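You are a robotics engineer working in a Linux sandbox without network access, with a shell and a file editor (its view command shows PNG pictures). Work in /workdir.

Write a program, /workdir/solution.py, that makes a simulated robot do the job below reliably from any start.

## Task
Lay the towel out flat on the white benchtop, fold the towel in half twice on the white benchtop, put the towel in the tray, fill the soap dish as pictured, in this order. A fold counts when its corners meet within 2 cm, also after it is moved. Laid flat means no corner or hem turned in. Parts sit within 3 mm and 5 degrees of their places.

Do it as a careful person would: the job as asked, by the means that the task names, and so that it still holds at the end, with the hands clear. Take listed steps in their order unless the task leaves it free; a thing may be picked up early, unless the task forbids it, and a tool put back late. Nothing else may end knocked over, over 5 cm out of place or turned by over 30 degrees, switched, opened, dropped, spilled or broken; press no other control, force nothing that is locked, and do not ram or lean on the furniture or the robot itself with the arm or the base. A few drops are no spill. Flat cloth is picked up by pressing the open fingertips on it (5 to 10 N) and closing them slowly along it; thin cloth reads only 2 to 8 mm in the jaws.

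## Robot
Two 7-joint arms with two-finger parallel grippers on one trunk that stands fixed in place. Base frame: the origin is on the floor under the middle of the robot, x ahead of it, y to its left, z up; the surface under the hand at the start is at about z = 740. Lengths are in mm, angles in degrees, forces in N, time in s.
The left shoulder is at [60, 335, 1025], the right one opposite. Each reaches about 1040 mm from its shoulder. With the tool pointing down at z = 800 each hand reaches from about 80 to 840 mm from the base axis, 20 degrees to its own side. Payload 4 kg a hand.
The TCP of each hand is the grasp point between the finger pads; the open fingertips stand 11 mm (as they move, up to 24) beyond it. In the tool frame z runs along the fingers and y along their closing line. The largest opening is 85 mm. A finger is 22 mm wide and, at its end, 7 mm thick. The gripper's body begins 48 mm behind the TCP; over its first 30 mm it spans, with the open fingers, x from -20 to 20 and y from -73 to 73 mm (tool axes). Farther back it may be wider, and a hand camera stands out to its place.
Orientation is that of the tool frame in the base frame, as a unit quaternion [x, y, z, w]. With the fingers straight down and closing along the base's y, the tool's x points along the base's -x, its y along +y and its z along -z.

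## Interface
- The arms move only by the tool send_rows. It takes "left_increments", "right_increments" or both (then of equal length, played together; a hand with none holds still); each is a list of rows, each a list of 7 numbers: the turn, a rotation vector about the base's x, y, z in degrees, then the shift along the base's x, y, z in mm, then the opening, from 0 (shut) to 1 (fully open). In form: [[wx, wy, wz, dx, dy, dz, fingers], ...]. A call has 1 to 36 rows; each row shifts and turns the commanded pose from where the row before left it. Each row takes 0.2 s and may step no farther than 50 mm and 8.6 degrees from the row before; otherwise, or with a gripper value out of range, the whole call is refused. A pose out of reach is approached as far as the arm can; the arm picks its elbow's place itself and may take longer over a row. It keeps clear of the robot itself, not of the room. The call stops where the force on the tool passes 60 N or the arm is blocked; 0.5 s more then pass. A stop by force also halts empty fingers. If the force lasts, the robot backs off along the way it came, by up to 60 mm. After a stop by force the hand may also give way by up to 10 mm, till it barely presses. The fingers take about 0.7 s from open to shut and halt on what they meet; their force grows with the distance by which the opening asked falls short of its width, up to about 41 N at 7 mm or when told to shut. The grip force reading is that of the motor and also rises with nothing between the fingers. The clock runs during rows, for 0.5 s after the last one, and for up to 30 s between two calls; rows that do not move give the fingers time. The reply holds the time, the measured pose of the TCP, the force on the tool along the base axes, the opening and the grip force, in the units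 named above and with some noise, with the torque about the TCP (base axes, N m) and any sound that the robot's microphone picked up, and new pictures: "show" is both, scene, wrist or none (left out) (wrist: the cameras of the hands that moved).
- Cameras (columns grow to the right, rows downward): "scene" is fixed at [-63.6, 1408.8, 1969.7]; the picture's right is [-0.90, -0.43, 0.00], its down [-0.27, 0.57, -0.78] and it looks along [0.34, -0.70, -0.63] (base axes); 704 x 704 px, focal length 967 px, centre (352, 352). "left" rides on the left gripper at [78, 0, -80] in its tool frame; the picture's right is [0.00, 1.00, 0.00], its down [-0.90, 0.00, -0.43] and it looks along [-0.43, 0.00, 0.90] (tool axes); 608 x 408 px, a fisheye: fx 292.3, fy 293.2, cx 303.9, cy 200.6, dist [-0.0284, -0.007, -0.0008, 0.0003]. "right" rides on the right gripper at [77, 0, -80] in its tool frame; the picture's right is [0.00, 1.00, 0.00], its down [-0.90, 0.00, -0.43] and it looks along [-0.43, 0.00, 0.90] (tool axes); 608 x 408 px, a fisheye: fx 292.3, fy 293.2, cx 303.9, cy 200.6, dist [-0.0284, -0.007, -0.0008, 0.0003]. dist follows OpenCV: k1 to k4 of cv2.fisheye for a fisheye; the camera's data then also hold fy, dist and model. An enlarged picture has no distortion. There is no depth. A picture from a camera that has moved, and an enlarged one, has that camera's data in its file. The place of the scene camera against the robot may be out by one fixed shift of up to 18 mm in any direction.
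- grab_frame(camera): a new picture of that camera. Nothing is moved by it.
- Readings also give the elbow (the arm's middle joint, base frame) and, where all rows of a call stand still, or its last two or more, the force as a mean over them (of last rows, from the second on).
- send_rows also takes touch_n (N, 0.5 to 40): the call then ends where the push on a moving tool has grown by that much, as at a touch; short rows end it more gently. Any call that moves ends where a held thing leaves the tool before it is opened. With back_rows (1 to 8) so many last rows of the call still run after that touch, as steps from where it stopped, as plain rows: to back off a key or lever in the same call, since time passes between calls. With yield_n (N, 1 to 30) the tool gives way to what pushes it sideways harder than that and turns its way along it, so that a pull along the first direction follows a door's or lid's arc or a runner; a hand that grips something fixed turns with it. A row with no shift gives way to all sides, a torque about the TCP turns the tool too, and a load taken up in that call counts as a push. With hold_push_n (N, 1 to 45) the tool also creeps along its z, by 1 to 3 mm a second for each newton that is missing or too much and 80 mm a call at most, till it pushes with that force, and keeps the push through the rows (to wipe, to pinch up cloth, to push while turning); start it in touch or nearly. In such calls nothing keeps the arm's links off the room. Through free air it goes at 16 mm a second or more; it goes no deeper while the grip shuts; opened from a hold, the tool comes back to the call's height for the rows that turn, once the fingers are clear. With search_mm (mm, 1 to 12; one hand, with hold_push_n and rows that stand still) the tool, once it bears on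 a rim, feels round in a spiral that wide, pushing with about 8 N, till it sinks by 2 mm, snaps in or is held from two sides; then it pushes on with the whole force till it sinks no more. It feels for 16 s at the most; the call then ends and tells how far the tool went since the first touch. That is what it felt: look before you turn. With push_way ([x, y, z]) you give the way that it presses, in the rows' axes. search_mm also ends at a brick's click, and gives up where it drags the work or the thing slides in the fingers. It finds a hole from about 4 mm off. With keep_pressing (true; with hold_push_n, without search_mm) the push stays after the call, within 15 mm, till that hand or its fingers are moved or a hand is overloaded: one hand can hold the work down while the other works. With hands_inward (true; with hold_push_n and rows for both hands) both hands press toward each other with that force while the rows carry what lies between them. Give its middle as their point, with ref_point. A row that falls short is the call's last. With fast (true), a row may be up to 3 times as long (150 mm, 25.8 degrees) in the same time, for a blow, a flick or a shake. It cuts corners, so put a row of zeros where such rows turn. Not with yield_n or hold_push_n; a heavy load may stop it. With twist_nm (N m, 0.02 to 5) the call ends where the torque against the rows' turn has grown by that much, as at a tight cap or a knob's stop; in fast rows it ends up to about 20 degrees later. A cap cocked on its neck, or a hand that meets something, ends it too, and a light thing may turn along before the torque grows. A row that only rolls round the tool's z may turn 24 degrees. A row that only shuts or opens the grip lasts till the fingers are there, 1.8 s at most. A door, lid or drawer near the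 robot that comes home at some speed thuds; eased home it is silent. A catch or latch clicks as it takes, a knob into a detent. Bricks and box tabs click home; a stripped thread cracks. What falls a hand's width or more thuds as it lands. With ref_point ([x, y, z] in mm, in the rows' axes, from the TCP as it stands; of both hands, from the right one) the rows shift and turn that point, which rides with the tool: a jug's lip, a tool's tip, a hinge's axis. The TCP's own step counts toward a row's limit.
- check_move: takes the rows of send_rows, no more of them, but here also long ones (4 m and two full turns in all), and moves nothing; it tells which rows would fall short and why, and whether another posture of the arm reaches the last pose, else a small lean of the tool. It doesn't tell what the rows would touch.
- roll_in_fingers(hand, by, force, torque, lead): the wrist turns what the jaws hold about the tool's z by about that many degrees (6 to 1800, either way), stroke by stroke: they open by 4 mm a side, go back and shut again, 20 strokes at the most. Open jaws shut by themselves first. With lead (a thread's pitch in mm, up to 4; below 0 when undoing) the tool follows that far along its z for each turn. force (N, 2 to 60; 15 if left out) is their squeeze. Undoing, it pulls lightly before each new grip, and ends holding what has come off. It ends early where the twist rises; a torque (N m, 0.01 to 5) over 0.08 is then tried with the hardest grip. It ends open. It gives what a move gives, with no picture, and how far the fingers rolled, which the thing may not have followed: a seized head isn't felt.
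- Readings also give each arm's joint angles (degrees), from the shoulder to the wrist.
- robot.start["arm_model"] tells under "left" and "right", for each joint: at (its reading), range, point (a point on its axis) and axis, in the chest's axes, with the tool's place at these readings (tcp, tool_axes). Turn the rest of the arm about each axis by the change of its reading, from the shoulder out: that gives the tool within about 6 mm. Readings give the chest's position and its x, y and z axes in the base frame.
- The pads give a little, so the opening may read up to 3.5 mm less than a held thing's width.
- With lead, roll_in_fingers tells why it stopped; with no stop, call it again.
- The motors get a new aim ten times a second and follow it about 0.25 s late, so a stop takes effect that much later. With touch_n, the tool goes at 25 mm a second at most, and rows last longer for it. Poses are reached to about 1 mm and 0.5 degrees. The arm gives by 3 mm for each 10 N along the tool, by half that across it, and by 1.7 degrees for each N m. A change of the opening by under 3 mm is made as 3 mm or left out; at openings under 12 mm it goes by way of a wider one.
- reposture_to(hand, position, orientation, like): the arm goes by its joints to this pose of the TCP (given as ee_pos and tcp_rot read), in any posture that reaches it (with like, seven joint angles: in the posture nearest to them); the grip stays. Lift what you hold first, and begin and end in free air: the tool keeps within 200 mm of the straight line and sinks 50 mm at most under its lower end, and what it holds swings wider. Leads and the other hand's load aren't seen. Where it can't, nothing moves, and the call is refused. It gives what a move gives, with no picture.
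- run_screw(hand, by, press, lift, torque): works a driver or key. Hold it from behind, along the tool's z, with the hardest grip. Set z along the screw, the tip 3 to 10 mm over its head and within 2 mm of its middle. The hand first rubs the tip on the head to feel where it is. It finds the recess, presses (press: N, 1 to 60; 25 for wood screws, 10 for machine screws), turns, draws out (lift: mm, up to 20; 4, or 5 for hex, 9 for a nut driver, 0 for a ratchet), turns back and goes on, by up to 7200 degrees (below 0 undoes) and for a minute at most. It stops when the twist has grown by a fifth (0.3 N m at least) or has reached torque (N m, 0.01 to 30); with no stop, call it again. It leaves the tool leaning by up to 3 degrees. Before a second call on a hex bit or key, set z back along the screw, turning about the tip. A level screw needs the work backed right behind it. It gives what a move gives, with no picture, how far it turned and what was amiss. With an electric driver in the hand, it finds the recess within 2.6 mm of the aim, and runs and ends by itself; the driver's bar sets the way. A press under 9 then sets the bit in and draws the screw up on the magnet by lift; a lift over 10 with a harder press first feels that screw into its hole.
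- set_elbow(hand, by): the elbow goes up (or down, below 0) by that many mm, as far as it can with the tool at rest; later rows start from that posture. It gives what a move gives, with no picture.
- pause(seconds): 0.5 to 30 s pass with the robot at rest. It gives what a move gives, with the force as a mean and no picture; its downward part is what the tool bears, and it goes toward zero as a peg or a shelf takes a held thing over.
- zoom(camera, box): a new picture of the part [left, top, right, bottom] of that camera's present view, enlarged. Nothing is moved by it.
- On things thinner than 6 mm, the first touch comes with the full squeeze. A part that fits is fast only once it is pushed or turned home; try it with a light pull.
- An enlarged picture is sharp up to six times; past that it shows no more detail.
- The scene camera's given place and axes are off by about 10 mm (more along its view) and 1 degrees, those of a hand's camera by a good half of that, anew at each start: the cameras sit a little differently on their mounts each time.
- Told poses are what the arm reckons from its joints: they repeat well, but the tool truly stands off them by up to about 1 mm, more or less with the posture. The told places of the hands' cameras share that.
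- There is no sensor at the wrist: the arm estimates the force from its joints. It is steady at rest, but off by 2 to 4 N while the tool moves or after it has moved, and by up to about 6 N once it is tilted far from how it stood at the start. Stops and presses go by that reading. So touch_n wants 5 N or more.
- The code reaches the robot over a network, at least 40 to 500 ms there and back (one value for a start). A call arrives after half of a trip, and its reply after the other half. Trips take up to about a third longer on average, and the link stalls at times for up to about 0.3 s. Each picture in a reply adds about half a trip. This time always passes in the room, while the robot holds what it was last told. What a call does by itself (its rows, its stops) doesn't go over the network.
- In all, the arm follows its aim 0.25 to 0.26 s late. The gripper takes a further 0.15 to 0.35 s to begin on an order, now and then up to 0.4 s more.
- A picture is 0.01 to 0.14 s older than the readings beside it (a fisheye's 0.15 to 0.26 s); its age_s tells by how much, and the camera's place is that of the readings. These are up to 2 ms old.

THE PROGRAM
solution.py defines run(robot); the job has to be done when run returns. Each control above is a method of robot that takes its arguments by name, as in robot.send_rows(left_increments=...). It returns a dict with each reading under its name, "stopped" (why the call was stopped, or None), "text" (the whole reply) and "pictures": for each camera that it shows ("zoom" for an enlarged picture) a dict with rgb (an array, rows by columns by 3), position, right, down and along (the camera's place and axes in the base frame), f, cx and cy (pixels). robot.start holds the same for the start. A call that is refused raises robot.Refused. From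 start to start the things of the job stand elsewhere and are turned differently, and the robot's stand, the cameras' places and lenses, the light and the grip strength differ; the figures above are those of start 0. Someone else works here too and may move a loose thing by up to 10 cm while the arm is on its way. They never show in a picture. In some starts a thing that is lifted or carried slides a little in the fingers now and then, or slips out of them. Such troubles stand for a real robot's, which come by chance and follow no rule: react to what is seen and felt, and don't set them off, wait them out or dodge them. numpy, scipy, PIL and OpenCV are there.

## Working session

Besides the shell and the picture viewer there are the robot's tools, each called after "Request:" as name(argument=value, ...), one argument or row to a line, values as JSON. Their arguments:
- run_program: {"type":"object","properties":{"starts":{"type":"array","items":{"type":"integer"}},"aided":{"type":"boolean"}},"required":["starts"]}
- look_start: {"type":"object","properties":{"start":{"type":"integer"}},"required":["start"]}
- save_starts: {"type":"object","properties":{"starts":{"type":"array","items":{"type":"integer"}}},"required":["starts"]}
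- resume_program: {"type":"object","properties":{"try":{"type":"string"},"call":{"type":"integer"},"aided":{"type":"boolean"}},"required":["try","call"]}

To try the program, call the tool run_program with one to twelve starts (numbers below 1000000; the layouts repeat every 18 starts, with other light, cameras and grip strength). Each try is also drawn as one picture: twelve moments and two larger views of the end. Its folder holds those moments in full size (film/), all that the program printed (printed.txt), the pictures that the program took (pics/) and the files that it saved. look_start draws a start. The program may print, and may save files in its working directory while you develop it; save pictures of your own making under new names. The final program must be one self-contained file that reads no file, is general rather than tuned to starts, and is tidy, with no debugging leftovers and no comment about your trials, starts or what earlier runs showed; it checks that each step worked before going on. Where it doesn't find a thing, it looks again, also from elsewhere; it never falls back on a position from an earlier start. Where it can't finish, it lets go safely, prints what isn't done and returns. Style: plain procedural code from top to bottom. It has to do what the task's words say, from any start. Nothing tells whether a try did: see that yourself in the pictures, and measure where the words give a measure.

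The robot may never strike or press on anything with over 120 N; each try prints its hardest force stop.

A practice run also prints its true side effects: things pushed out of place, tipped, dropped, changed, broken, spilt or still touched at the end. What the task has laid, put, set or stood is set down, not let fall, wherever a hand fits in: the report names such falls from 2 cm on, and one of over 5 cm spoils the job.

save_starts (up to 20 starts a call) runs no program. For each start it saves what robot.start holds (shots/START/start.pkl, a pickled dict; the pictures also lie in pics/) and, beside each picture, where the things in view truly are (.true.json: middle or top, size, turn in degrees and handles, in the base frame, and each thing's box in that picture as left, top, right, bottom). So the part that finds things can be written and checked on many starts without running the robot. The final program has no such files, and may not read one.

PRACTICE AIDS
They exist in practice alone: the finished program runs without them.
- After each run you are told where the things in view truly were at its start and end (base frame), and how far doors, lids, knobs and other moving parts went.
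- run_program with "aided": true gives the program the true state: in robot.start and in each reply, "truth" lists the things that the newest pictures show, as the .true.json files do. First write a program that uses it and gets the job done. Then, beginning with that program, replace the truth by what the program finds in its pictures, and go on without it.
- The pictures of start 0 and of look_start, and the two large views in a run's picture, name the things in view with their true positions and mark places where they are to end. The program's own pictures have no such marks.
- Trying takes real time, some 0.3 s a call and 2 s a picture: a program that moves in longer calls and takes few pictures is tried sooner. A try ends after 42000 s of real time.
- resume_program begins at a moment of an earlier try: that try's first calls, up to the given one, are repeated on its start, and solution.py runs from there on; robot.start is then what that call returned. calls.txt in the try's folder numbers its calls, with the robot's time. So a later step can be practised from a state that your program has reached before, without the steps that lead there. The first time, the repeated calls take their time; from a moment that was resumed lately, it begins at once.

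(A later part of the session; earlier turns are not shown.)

```bash
cd /workdir && wc -l src/*.py dev/*.py && cat src/a_vision.py
```

```text
   296 src/a_vision.py
   282 src/b_motion.py
   227 src/c_parts.py
   541 src/d_towel.py
    47 src/e_run.py
   208 dev/base.py
    24 dev/chk.py
    20 dev/corn.py
    14 dev/crop.py
   374 dev/d_towel_013.py
   387 dev/d_towel_026.py
    85 dev/dbg.py
    18 dev/e1.py
    18 dev/e2.py
    36 dev/e3.py
    32 dev/e4.py
    37 dev/e5.py
     8 dev/ex.py
     6 dev/exm.py
    15 dev/folds.py
    17 dev/geo.py
     5 dev/lay.py
    19 dev/links.py
    53 dev/mock.py
    19 dev/mock2.py
    11 dev/mock4.py
    17 dev/mont.py
    16 dev/pics.py
    10 dev/reach2.py
    12 dev/sheet.py
    11 dev/st.py
     4 dev/st11.py
    11 dev/state.py
    27 dev/story.py
    10 dev/t1.py
    11 dev/t2.py
    12 dev/t3.py
    14 dev/v1.py
    34 dev/v2.py
    17 dev/v3.py
    32 dev/v4.py
    18 dev/v5.py
    12 dev/v6.py
    27 dev/v7.py
    13 dev/v8.py
    22 dev/x1.py
    24 dev/x2.py
    44 dev/x3.py
    40 dev/x3b.py
    31 dev/x4.py
    20 dev/x4b.py
    25 dev/x5.py
    14 dev/x5b.py
    33 dev/x6.py
    22 dev/x6b.py
    26 dev/x7.py
    15 dev/x7b.py
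  3423 total
"""Lay the towel flat, fold it twice, put it in the tray, then fill the soap dish.

Lengths are in mm and angles in degrees, in the base frame. A "tip" is the lowest point of
the shut fingers. The right hand's camera does the measuring; the left one checks the tray.
"""
from contextlib import suppress

import cv2
import numpy as np
from scipy.optimize import least_squares
from scipy.spatial.transform import Rotation

BENCH = 740.0
SHORT, LONG, DIAGONAL = 300.0, 400.0, 500.0
PINCH, INSET = 36.0, 14.0  # The opening for pinching a corner, and how far inside the hem.
# A pinched hem turns over as it lands, so the fingers stop short of where it is to lie.
SHORT_OF = {'first': 43.0, 'left': 43.0, 'right': 39.0}
SHEAR = 12.0  # The first fold is laid this far aside: the outer layer of the second has the longer way round.
LEAD = {'first': -8.0, 'left': 0.0, 'right': 8.0}  # How far a wrist leans the way of a fold by its end.
ROUNDS = 30
DOWN = [0, 0, -1]
HANDS = ('left', 'right')
SIDE = {'left': 1, 'right': -1}
SHOULDER = {'left': np.array([60.0, 335, 1025]), 'right': np.array([60.0, -335, 1025])}
# Of each part: radius and height of the rim that it shows from above, its tint against the bench,
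# the width that is gripped, how far the jaws squeeze it and how high their tips stand on it,
# how far it enters the dish's mouth before it is let go, and how high its foot sits in the dish.
PARTS = {
    'soap': dict(radius=24.0, height=16, rim=15.0, tint=(0.36, 1.05), grip=48, squeeze=4, hold=7.0, enters=7.0, seat=27),
    'grid': dict(radius=29.0, height=12, rim=12.0, tint=(0.27, 0.42), grip=58, squeeze=4, hold=5.5, enters=5.5, seat=5),
    'loofah': dict(radius=27.2, height=10, rim=8.0, tint=(0.0, 0.16), grip=55, squeeze=5, hold=4.0, enters=4.0, seat=17),
    'dish': dict(radius=35.0, height=50, rim=50.0, tint=(-0.55, -0.05), grip=70, squeeze=5, hold=25.0),
    'lid': dict(radius=35.0, height=29, rim=8.0, tint=(-0.55, -0.05), grip=20, squeeze=6, hold=16.0, enters=5.0, seat=45),
}
FILLING = ('grid', 'loofah', 'soap', 'lid')

# What the program knows: the robot, its last reply, the openings asked, the camera's correction.
S = {}


class Mishap(Exception):
    """A move or a grip went wrong; the step may be tried again."""


class GiveUp(Exception):
    """A step cannot be finished."""


# ---------------------------------------------------------------- geometry

def vec(*values):
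    return np.array(values, float)


def length(v):
    return float(np.linalg.norm(v))


def unit(v):
    return np.asarray(v, float) / max(length(v), 1e-9)


def heading(v):
    return float(np.degrees(np.arctan2(v[1], v[0])))


def along(angle):
    return vec(np.cos(np.radians(angle)), np.sin(np.radians(angle)))


def across(v):
    return vec(-v[1], v[0])


def wrap(angle, period=360):
    return (angle + period / 2) % period - period / 2


# ---------------------------------------------------------------- pictures

def project(picture, points, mount=None):
    """Pixels of base-frame points; mount is the camera's shift and turn in the tool frame."""
    mount = S['mount'][picture['hand']] if mount is None else mount
    tool = picture['tool']
    axes = np.array([picture['right'], picture['down'], picture['along']], float)
    axes = Rotation.from_rotvec(tool.apply(mount[3:]), degrees=True).apply(axes)
    rays = (np.asarray(points, float) - picture['position'] - tool.apply(mount[:3])) @ axes.T
    x, y, z = np.moveaxis(rays, -1, 0)
    if 'dist' in picture:
        radius = np.hypot(x, y) + 1e-9
        theta = np.arctan2(radius, z)
        scale = theta * (1 + sum(k * theta ** (2 * i + 2) for i, k in enumerate(picture['dist']))) / radius
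    else:
        scale = 1 / np.maximum(z, 1e-3)
    return np.stack([picture['cx'] + picture['f'] * scale * x,
                     picture['cy'] + picture.get('fy', picture['f']) * scale * y], -1)


def sample(picture, points):
    """Redness, yellowness (both against the bench) and brightness at a grid of points; nan if unseen."""
    pixels = project(picture, points).astype(np.float32)
    rgb = cv2.remap(picture['rgb'].astype(np.float32), pixels[..., 0], pixels[..., 1], cv2.INTER_LINEAR,
                    borderValue=(np.nan,) * 3)
    red, green, blue = np.moveaxis(np.log(rgb + 10), -1, 0)
    white = S['white'][picture['hand']]
    return np.stack([red - green - white[0], green - blue - white[1], green], -1).astype(np.float32)


def plan_view(picture, low, high, height, step):
    """The picture seen from above on a level plane: rows run along x, columns along y."""
    x, y = np.meshgrid(np.arange(low[0], high[0], step), np.arange(low[1], high[1], step), indexing='ij')
    return sample(picture, np.stack([x, y, np.full_like(x, BENCH + height, float)], -1))


def learn_white(picture, low, high):
    """Take the colour of the bench, which fills most of this box, as white for the picture's camera."""
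    S['white'][picture['hand']] += np.nanmedian(plan_view(picture, low, high, 0, 4.0)[..., :2], axis=(0, 1))


def slopes(view, blur):
    smooth = cv2.GaussianBlur(view, (0, 0), blur) * np.float32([1.5, 1.5, 1])
    return [np.nan_to_num(np.gradient(smooth, axis=k)) for k in (0, 1)]


def biggest_outline(mask, low, step):
    """Outline of the mask's biggest patch as base-frame points, or None."""
    mask = cv2.morphologyEx(mask.astype(np.uint8), cv2.MORPH_OPEN, np.ones((3, 3), np.uint8))
    outlines = cv2.findContours(mask, cv2.RETR_EXTERNAL, cv2.CHAIN_APPROX_NONE)[0]
    if not outlines:
        return None
    return (max(outlines, key=cv2.contourArea)[:, 0, ::-1] * step + np.asarray(low)).astype(np.float32)


def cloth_mask(view):
    return (view[..., 0] > 0.21) & (view[..., 1] < 0.36 * view[..., 0] + 0.02) & (view[..., 1] > -0.08)


def wood_mask(view):
    return (view[..., 0] > 0.12) & (view[..., 1] > 0.36 * view[..., 0] + 0.02)


def ring_fit(view, radius, step):
    """For each place, the share of a circle round it that runs along an edge."""
    gx, gy = slopes(view, 1.0)
    power = (gx ** 2 + gy ** 2).sum(-1)
    power = 0.6 * power + 0.4 * cv2.dilate(power, np.ones((7, 7), np.uint8)) + 0.008 ** 2
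    reach = int(radius / step) + 4
    x, y = np.mgrid[-reach:reach + 1, -reach:reach + 1]
    ring = np.exp(-0.5 * (np.hypot(x, y) - radius / step) ** 2)
    ring /= ring.sum()
    angle = 2 * np.arctan2(y, x)
    return (cv2.filter2D((gx ** 2 - gy ** 2).sum(-1) / power, -1, ring * np.cos(angle))
            + cv2.filter2D(2 * (gx * gy).sum(-1) / power, -1, ring * np.sin(angle)))


def disc_mean(image, radius, hole):
    reach = int(radius)
    x, y = np.mgrid[-reach:reach + 1, -reach:reach + 1]
    disc = ((hole <= np.hypot(x, y)) & (np.hypot(x, y) <= radius)).astype(np.float32)
    return cv2.filter2D(np.nan_to_num(image), -1, disc / disc.sum())


def spot_part(picture, name, low, high, step, lift=0.0, taken=()):
    """The likeliest place of a part within a box, and how well it fits there (up to about 1)."""
    part = PARTS[name]
    low, high = np.asarray(low) - 45, np.asarray(high) + 45
    view = plan_view(picture, low, high, part['rim'] + lift, step)
    fit = ring_fit(view, part['radius'], step)
    if name == 'dish':
        fit = 0.55 * (fit + ring_fit(view, part['radius'] - 4.5, step))
    if name == 'lid':
        fit = 0.75 * fit + 0.35 * ring_fit(plan_view(picture, low, high, 28 + lift, step), 10, step)
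    tint = disc_mean(view[..., :2], (part['radius'] - 1) / step, 30 / step if name == 'dish' else 0)
    own = vec(*part['tint'])
    share = tint @ own / (own @ own)
    off = np.abs(tint @ across(unit(own)))
    weakest = 0.15 if name in ('dish', 'lid') else 0.45
    fit = fit * np.clip(share / weakest, 0, 1) * np.clip(3.2 - share, 0, 1)
    fit = fit * np.clip(2 - off / (0.05 + 0.22 * length(own)), 0, 1)
    for place in taken:
        cv2.circle(fit, tuple(int(i) for i in ((place - low) / step)[::-1]), int(40 / step), 0, -1)
    margin = int(45 / step)
    fit = fit[margin:-margin, margin:-margin]
    best = np.unravel_index(fit.argmax(), fit.shape)
    return low + (np.array(best) + margin) * step, float(fit[best])


def fit_rim(picture, name, centre, lift=0.0):
    """The middle of a part to a fraction of a mm, from its outline along 90 spokes."""
    part = PARTS[name]
    spokes = np.array([along(a) for a in range(0, 360, 4)])
    soft = name == 'loofah'
    terms = np.c_[spokes, np.ones(90), soft * np.array([along(2 * a) for a in range(0, 360, 4)])]
    for width in (4.0, 3.0) if soft else (3.0, 1.5):
        radii = part['radius'] + np.arange(-width, width + 0.01, 0.1)
        wall_seen = spokes @ (picture['position'][:2] - centre) > part['radius']
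        heights = BENCH + lift + np.where(wall_seen & (name != 'dish'), 1, part['rim'])
        points = np.zeros((len(spokes), len(radii), 3))
        points[..., :2] = centre + spokes[:, None] * radii[:, None]
        points[..., 2] = heights[:, None]
        view = cv2.GaussianBlur(sample(picture, points), (0, 0), 2.5, sigmaY=0.7)
        weights = (0, 1, 0) if name == 'soap' else (1.5, 1.5, 1)
        edges = np.nan_to_num(np.linalg.norm(np.gradient(view, axis=1) * weights, axis=-1))
        found = radii[edges.argmax(1)] - part['radius']
        fit = least_squares(lambda p: terms @ p - found, np.zeros(5), loss='cauchy', f_scale=0.25 + 0.25 * soft)
        centre = centre + fit.x[:2]
    return centre, float(np.mean(np.abs(fit.fun) < 0.6 + 0.4 * soft))


def first_line(view, start, least):
    """Going down from row start, the first row along which a straight edge crosses most of the view."""
    slope = cv2.blur(slopes(view, 0.8)[0], (31, 1))
    crest = np.linalg.norm(slope - cv2.blur(slope, (1, 15)), axis=-1)
    share = np.clip(crest / 0.012, 0, 1).mean(1)
    hits = [row for row in range(min(start, len(share) - 1), 6, -1) if share[row] > least]
    if not hits:
        return None
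    return hits[0] - 6 + int(np.linalg.norm(slope, axis=-1).mean(1)[hits[0] - 6:hits[0] + 1].argmax())


def find_tray(picture, low, high):
    """Middle of the tray and heading of its long side, or None."""
    view = cv2.blur(plan_view(picture, low, high, 24, 2.0), (3, 3))
    wood = cv2.morphologyEx(wood_mask(view).astype(np.uint8), cv2.MORPH_OPEN, np.ones((5, 5), np.uint8))
    outline = biggest_outline(cv2.morphologyEx(wood, cv2.MORPH_CLOSE, np.ones((9, 9), np.uint8)), low, 2.0)
    if outline is None:
        return None
    centre, size, angle = cv2.minAreaRect(outline)
    if not (205 < min(size) < 255 and 255 < max(size) < 305):
        return None
    return vec(*centre), wrap(angle + (90 if size[1] > size[0] else 0), 180)


def fit_mount(sights, guess):
    """The camera's shift and turn on the hand that make all sights of the soap agree."""
    def misses(p):
        soap = vec(p[6], p[7], BENCH + 8)
        errors = [(project(picture, soap, p[:6]) - pixel) * length(soap - picture['position']) / picture['f'] / 0.3
                  for picture, pixel in sights]
        return np.r_[np.ravel(errors), p[:3] / 5, p[3:6] / 0.5]
    fit = least_squares(misses, np.r_[np.zeros(6), guess])
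    return fit.x[:6], 0.3 * float(np.abs(fit.fun[:-6]).max())


def fit_leg(points):
    """A straight line through points that run away from a corner: its middle, way and worst miss."""
    middle = points.mean(0)
    way = np.linalg.svd(points - middle)[2][0]
    way = way * np.sign(way @ (points[-1] - points[0]))
    return middle, way, float(np.abs((points - middle) @ across(way)).max())


def find_corners(outline, creases, low):
    """Tips of the outline. 'sure' tells how much each looks like a bare corner of the towel."""
    steps = np.r_[0, np.cumsum(np.linalg.norm(np.diff(outline, axis=0), axis=1))]
    line = np.stack([np.interp(np.arange(steps[-1]), steps, outline[:, k]) for k in (0, 1)], -1)
    line = sum(np.roll(line, k, 0) for k in range(-2, 3)) / 5
    back, ahead = np.roll(line, 18, 0) - line, np.roll(line, -18, 0) - line
    angles = np.abs(wrap(np.degrees(np.arctan2(*back.T[::-1]) - np.arctan2(*ahead.T[::-1]))))
    corners = []
    for i in np.argsort(angles):
        if angles[i] > 130 and corners:
            break
        if angles[i] > angles.take(range(i - 20, i + 21), mode='wrap').min():
            continue
        if cv2.pointPolygonTest(outline, tuple(map(float, line[i] + (back[i] + ahead[i]) / 2)), False) < 0:
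            continue
        legs = [fit_leg(line.take(i + sign * np.arange(7, 42), 0, mode='wrap')) for sign in (1, -1)]
        (p, u, miss_u), (q, v, miss_v) = legs
        angle = np.degrees(np.arccos(np.clip(u @ v, -1, 1)))
        point = p + u * ((q - p) @ across(v)) / (u @ across(v)) if 50 < angle < 130 else line[i]
        wedge = np.array([line[i] + a * u + b * v for a in range(7, 48, 2) for b in range(7, 48, 2) if min(a, b) < 36])
        cells = np.clip((wedge - low).astype(int), 0, np.array(creases.shape) - 1)
        flaws = vec((angle - 90) / 16, max(miss_u, miss_v) / 3.5, length(point - line[i]) / 8,
                    np.percentile(creases[cells[:, 0], cells[:, 1]], 97) / 0.07)
        corners.append(dict(point=point if length(point - line[i]) < 6 else line[i], legs=(u, v),
                            inward=unit(u + v), sure=float(np.exp(-flaws @ flaws)),
                            square=abs(angle - 90) < 24 and length(point - line[i]) < 7))
    return corners


def edge_share(towel, a, b):
    """How much of the way from a to b runs along a visible edge: a hem that nothing lies over."""
    way = unit(b - a)
    points = a + np.linspace(40, 290, 64)[:, None, None] * way + np.arange(-14, 15)[:, None] * across(way)
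    cells = np.clip((points - towel['low']).astype(int), 0, np.array(towel['edges'].shape) - 1)
    return float(np.clip(towel['edges'][cells[..., 0], cells[..., 1]].max(1) / 0.04, 0, 1).mean())


def fit_rectangle(outline):
    """The outline's bounding rectangle: middle, way of its long side, size, and its widest gap to the cloth."""
    box = cv2.boxPoints(cv2.minAreaRect(outline)).astype(float)
    sides = sorted((box[1] - box[0], box[2] - box[1]), key=length)
    rim = [box[k] + (box[k - 1] - box[k]) * t for k in range(4) for t in np.arange(0, 1, 0.05)]
    gap = max(-cv2.pointPolygonTest(outline, tuple(map(float, p)), True) for p in rim)
    return dict(middle=box.mean(0), way=unit(sides[1]), size=vec(length(sides[0]), length(sides[1])), gap=gap)
```

```bash
cd /workdir && cat src/b_motion.py src/e_run.py
```

```text
# ---------------------------------------------------------------- moving

def pose(hand):
    return vec(*S['reply'][hand + '_ee_pos']), Rotation.from_quat(S['reply'][hand + '_tcp_rot'])


def width_of(hand):
    return S['reply'][hand + '_width']


def finger_reach(width):
    """How far the fingertips stand beyond the TCP at this opening."""
    return np.sqrt(57.15 ** 2 - (width / 2 - 5.2) ** 2) - 32.5


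def tip_of(hand):
    """Place of the fingertips, with their height over the bench."""
    position, turn = pose(hand)
    return position + turn.apply([0, 0, finger_reach(width_of(hand))]) - [0, 0, BENCH]


def middle_yaw(hand, place):
    """The yaw in the middle of the last joint's range. The fingers close along yaw + 90."""
    return heading(np.asarray(place)[:2] - SHOULDER[hand][:2]) - 10 * SIDE[hand] + 180


def yaw_of(hand):
    position, turn = pose(hand)
    middle = middle_yaw(hand, position)
    return middle + wrap(heading(turn.apply([0, 1, 0])) - 90 - middle)


def yaw_to_close(hand, place, way, later_turn=0.0):
    """Of the two yaws that close the fingers along a way, the one that leaves room for a later turn."""
    middle = middle_yaw(hand, place) - later_turn / 2
    return middle + wrap(heading(way) - 90 - middle, 180)


def reach_margin(hand, position, fingers):
    """By how much the wrist is neither too near the shoulder nor too far from it."""
    arm = length(position - 310 * fingers - SHOULDER[hand])
    return min(arm - 256, 715 - arm)


def within_reach(hand, position, fingers):
    """Whether the arm, elbow up, reaches this TCP position with the fingers pointing this way."""
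    if reach_margin(hand, position, fingers) < 0:
        return False
    arm = position - 310 * fingers - SHOULDER[hand]
    bend = np.arccos(np.clip((length(arm) ** 2 + 314 ** 2 - 420 ** 2) / (2 * 314 * length(arm)), -1, 1))
    rise = np.arcsin(unit(arm)[2]) - bend
    return vec(*(unit(arm[:2]) * np.cos(rise)), np.sin(rise)) @ fingers > np.cos(np.radians(111))


def hand_pose(hand, tip, yaw, lean=(0.0, 0.0), width=0.0, level=False):
    """TCP pose that puts the lowest fingertip at tip, with the wrist leaning the way of lean by its length.

    The wrist leans further toward the shoulder, or away from it, where the arm would not reach.
    With level, it leans only so that both fingertips stay equally high.
    """
    tip = vec(*tip) + [0, 0, BENCH]
    middle = middle_yaw(hand, tip)
    yaw = np.clip(yaw, middle - 145, middle + 145)
    homeward, extra = unit((SHOULDER[hand] - tip)[:2]), 0
    for _ in range(76):
        tilt = homeward * extra + lean
        if level:
            tilt = along(yaw) * (tilt @ along(yaw))
        turn = (Rotation.from_rotvec([-tilt[1], tilt[0], 0], degrees=True)
                * Rotation.from_euler('yz', [180, yaw], degrees=True))
        axes = turn.as_matrix()
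        position = tip - axes[:, 2] * finger_reach(width) + [0, 0, 11 * abs(axes[2, 0]) + 7 * abs(axes[2, 1])]
        if within_reach(hand, position, axes[:, 2]):
            break
        extra += 1 if length(position - 310 * axes[:, 2] - SHOULDER[hand]) > 256 else -1
    return position, turn


def lean_at(hand, place, other=None):
    """Leans that keep the hand off what stands at the back of the bench, and off the other hand."""
    back = np.interp(place[0] - S['edge'], (210, 300), (0, 20))
    aside = 0 if other is None else np.interp(abs(other[1] - place[1]), (60, 260), (27, 0))
    return vec(-back, SIDE[hand] * aside)


def move(paths, step=45.0, rows=1, rest=0, **options):
    """Drive each hand through its list of (position, turn, opening); None keeps what was."""
    now = {hand: (*pose(hand), S['asked'][hand]) for hand in paths}
    plan = {hand: [] for hand in paths}
    for goals in zip(*paths.values()):
        legs = {}
        for hand, goal in zip(paths, goals):
            old = now[hand]
            new = now[hand] = tuple(o if g is None else g for g, o in zip(goal, old))
            legs[hand] = ((new[1] * old[1].inv()).as_rotvec(degrees=True), new[0] - old[0], old[2], new[2])
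        count = max(rows, *(int(np.ceil(max(length(w) / 8.3, length(d) / step))) for w, d, _, _ in legs.values()))
        for hand, (w, d, first, last) in legs.items():
            plan[hand] += [[*w / count, *d / count, (first + (last - first) * (i + 1) / count) / 85]
                           for i in range(count)]
    for hand in paths:
        S['asked'][hand] = now[hand][2]
        plan[hand] = np.array(plan[hand] + [[0] * 6 + [now[hand][2] / 85]] * rest, float).tolist()
    for first in range(0, len(plan[hand]), 36):
        S['reply'] = S['robot'].send_rows(**{h + '_increments': plan[h][first:first + 36] for h in paths}, **options)
        if S['reply']['stopped']:
            break
    if options:
        return bool(S['reply']['stopped'])
    for hand in paths:
        if length(pose(hand)[0] - now[hand][0]) > 20:
            raise Mishap(f"the {hand} hand did not get there: {S['reply']['stopped'] or 'out of reach'}")
    return False


def shift(hands, by, **options):
    return move({hand: [(pose(hand)[0] + by, None, None)] for hand in hands}, **options)


def grip(hands, width, **options):
    return move({hand: [(None, None, width)] for hand in hands}, **options)


def fly(goals, clear=110.0):
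    """Take hands over everything on the bench to their goals (tip, yaw, lean, width, level)."""
    paths = {}
    for hand, (tip, yaw, lean, width, level) in goals.items():
        start, first_yaw = tip_of(hand), yaw_of(hand)
        up = vec(*start[:2], max(start[2], clear))
        over = vec(*tip[:2], max(tip[2], clear))
        halfway = (up + over) / 2
        paths[hand] = [(pose(hand)[0] + up - start, None, None),
                       (*hand_pose(hand, halfway, (first_yaw + yaw) / 2, lean_at(hand, halfway)), width),
                       (*hand_pose(hand, over, yaw, lean, width, level), width),
                       (*hand_pose(hand, tip, yaw, lean, width, level), width)]
    move(paths)


def parked(hand):
    return vec(330, 580 * SIDE[hand], 340), 180, vec(0, 0), 85, False


def posture_for(hand, position, turn):
    """Joint angles for a pose with the elbow up and the last joint near the middle of its range."""
    model = S['robot'].start['arm_model'][hand]
    bearing = heading(position - SHOULDER[hand])
    joints = vec(-SIDE[hand] * bearing, 40, -20, 70, 10, 70, SIDE[hand] * bearing)
    for _ in range(60):
        spin, offset, axes, points = np.eye(3), vec(*S['robot'].start['chest position']), [], []
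        for axis, point, angle in zip(model['axis'], model['point'], joints - model['at']):
            axes.append(spin @ axis)
            points.append(spin @ point + offset)
            own = Rotation.from_rotvec(unit(axis) * angle, degrees=True).as_matrix()
            spin, offset = spin @ own, offset + spin @ (point - own @ point)
        tcp = spin @ model['tcp'] + offset
        twist = turn * Rotation.from_matrix(spin @ np.array(model['tool_axes']).T).inv()
        jacobian = np.array([np.r_[np.cross(a, tcp - p), 300 * a] for a, p in zip(axes, points)]).T
        jacobian[:, 2] = 0
        change = np.degrees(np.linalg.solve(jacobian.T @ jacobian + 100 * np.eye(7),
                                            jacobian.T @ np.r_[position - tcp, 300 * twist.as_rotvec()]))
        joints += change / max(1, np.abs(change).max() / 15)
    return joints


def take_posture(hand, goal):
    position, turn = hand_pose(hand, *goal)
    try:
        S['reply'] = S['robot'].reposture_to(hand=hand, position=position.tolist(), orientation=turn.as_quat().tolist(),
                                             like=posture_for(hand, position, turn).tolist())
    except S['robot'].Refused:
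        fly({hand: goal})


def unwind(hand):
    """Park an empty hand and bring its arm back to the usual posture."""
    try:
        fly({hand: parked(hand)})
    except Mishap:
        shift([hand], vec(0, 100 * SIDE[hand], max(0, 120 - tip_of(hand)[2])), touch_n=25)
    if tip_of(hand)[2] > 100:
        take_posture(hand, parked(hand))


def travel(goals, clear=110.0):
    """Fly empty hands to their goals. An arm that has wound itself up is first unwound."""
    for hand in goals:
        joints = np.abs(S['reply'][hand + '_joint angles'])
        if joints[0] > 125 or joints[2] > 70 or joints[4] > 100:
            unwind(hand)
    fly(goals, clear)


# ---------------------------------------------------------------- looking

def photo(box=None, hand='right'):
    """A picture from a hand's camera: the whole view, or a box of it enlarged."""
    if box is None:
        picture = S['robot'].grab_frame(camera=hand)['pictures'][hand]
    else:
        picture = S['robot'].zoom(camera=hand, box=[int(v) for v in box])['pictures']['zoom']
    return dict(picture, position=vec(*picture['position']), tool=pose(hand)[1], hand=hand)


def close_up(whole, place, height, radius):
    """An enlarged picture of what lies round a place."""
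    point = vec(*place, BENCH + height)
    half = int(np.clip(radius * whole['f'] / length(point - whole['position']), 36, 150))
    middle = np.clip(project(whole, point), half, np.array(whole['rgb'].shape[1::-1]) - half).astype(int)
    return photo(np.r_[middle - half, middle + half])


def look_down(place, height, hand='right'):
    """Hold a camera high over a place; gives the whole view and its middle enlarged."""
    travel({hand: (vec(place[0] - 50, place[1], height), 180, vec(-13, 0), 85, False)})
    return photo(None, hand), photo([152, 0, 456, 304], hand)


def survey():
    """Find the bench's front and right edges, the towel and the tray."""
    for x, y in ((490, -80), (430, -40), (540, -130)):
        travel({'right': (vec(x, y, 480), 180, vec(-18, 0), 85, False)})
        picture, low = photo(), vec(150, -700)
        learn_white(picture, (450, -400), (750, 400))
        view = plan_view(picture, low, (950, 700), 0, 2.0)
        towel = biggest_outline(cloth_mask(view), low, 2.0)
        if towel is None:
            continue
        row, column = ((towel.min(0) - low) / 2).astype(int)
        front = first_line(view[:, 150:550], row, 0.72)
        right = front and first_line(view[front + 10:front + 160].swapaxes(0, 1).copy(), column - 80, 0.95)
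        tray = right and find_tray(picture, (low[0] + 2 * front, towel[:, 1].mean()), (1000, 700))
        if tray:
            S['edge'], S['right end'] = low + (2 * front, 2 * right)
            S['tray'], S['towel'] = tray, towel
            return
    raise GiveUp('the bench, the towel and the tray were not all found')


def find_parts():
    """Where the soap dish's loose parts lie, seen from high up. Those not seen are looked for from elsewhere."""
    low, high = vec(S['edge'] + 20, S['right end'] + 20), vec(S['edge'] + 520, S['right end'] + 640)
    wanted, found = [name for name in PARTS if name not in S['fitted']], {}

    def search(picture, names):
        places, total = dict(found), 0.0
        for name in names:
            place, fit = spot_part(picture, name, low, high, 1.0, taken=places.values())
            if fit > 0.45:
                places[name], total = place, total + fit
        return total, places

    for dx, dy in ((200, 250), (150, 150), (260, 380), (330, 200)):
        picture = look_down((S['edge'] + dx, S['right end'] + dy), 400)[1]
        for names in (('soap', 'grid', 'loofah'), ('dish', 'lid')):
            names = [name for name in names if name in wanted and name not in found]
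            found = max((search(picture, order) for order in (names, names[::-1])), key=lambda result: result[0])[1]
        if len(found) == len(wanted):
            S['parts'] = found
            return
    raise GiveUp('not found: ' + ', '.join(name for name in wanted if name not in found))


def calibrate():
    """Work out how the right camera sits on its hand, by looking at the soap from five sides."""
    for _ in range(3):
        soap, pictures = S['parts']['soap'], []
        x = min(soap[0] - 50, S['edge'] + 150)
        for tip, yaw, lean in (((x, soap[1] + 230, 340), 180, -13), ((x, soap[1] - 200, 340), 180, -13),
                               ((*soap, 120), 270, 0), ((*soap, 120), 180, 0), ((*soap, 120), 90, 0)):
            travel({'right': (vec(*tip), yaw, vec(lean, 0), 85, False)})
            pictures.append(close_up(photo(), soap, 8, 70))
        for _ in range(2):
            places = [spot_part(picture, 'soap', soap - 30, soap + 30, 0.7)[0] for picture in pictures]
            sights = [(picture, project(picture, vec(*fit_rim(picture, 'soap', place)[0], BENCH + 8)))
                      for picture, place in zip(pictures, places)]
            S['mount']['right'], miss = fit_mount(sights, soap)
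        if miss < 0.8:
            return
        S['mount']['right'] = np.zeros(6)
        find_parts()
    raise GiveUp('the camera could not be calibrated')


# ---------------------------------------------------------------- the job

def get_ready():
    take_posture('left', parked('left'))
    take_posture('right', (vec(450, -200, 400), 180, vec(-13, 0), 85, False))
    survey()
    find_parts()
    calibrate()
    survey()
    S['left end'] = float(tray_outline()[:, 1].min())
    find_parts()
    S['dish home'] = S['parts']['dish']


def stand_clear():
    """Set down whatever is still held and take the hands away."""
    try:
        if S['held']:
            let_go_of_part()
        if any(holds_cloth(hand) for hand in HANDS):
            put_towel_down()
        travel({hand: parked(hand) for hand in HANDS})
    except (Mishap, S['robot'].Refused) as trouble:
        print('The hands could not be taken clear:', trouble)


def run(robot):
    S.clear()
    S.update({'robot': robot, 'reply': robot.start, 'asked': {hand: 85.0 for hand in HANDS},
              'mount': {hand: np.zeros(6) for hand in HANDS}, 'white': {hand: np.zeros(2) for hand in HANDS},
              'edge': 1000.0, 'parts': {}, 'fitted': [], 'held': None, 'towel at': 'bench',
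              'drawn': -1, 'let go': vec(0, 0)})
    to_do = ['towel', *FILLING]
    try:
        get_ready()
        make_room()
        put_towel_away()
        to_do.remove('towel')
        put_dish_back()
        for name in FILLING:
            fit_part(name)
            to_do.remove(name)
    except (GiveUp, Mishap, robot.Refused) as trouble:
        print(f"Stopped: {trouble}. Not in place: {', '.join(to_do)}.")
    stand_clear()
```

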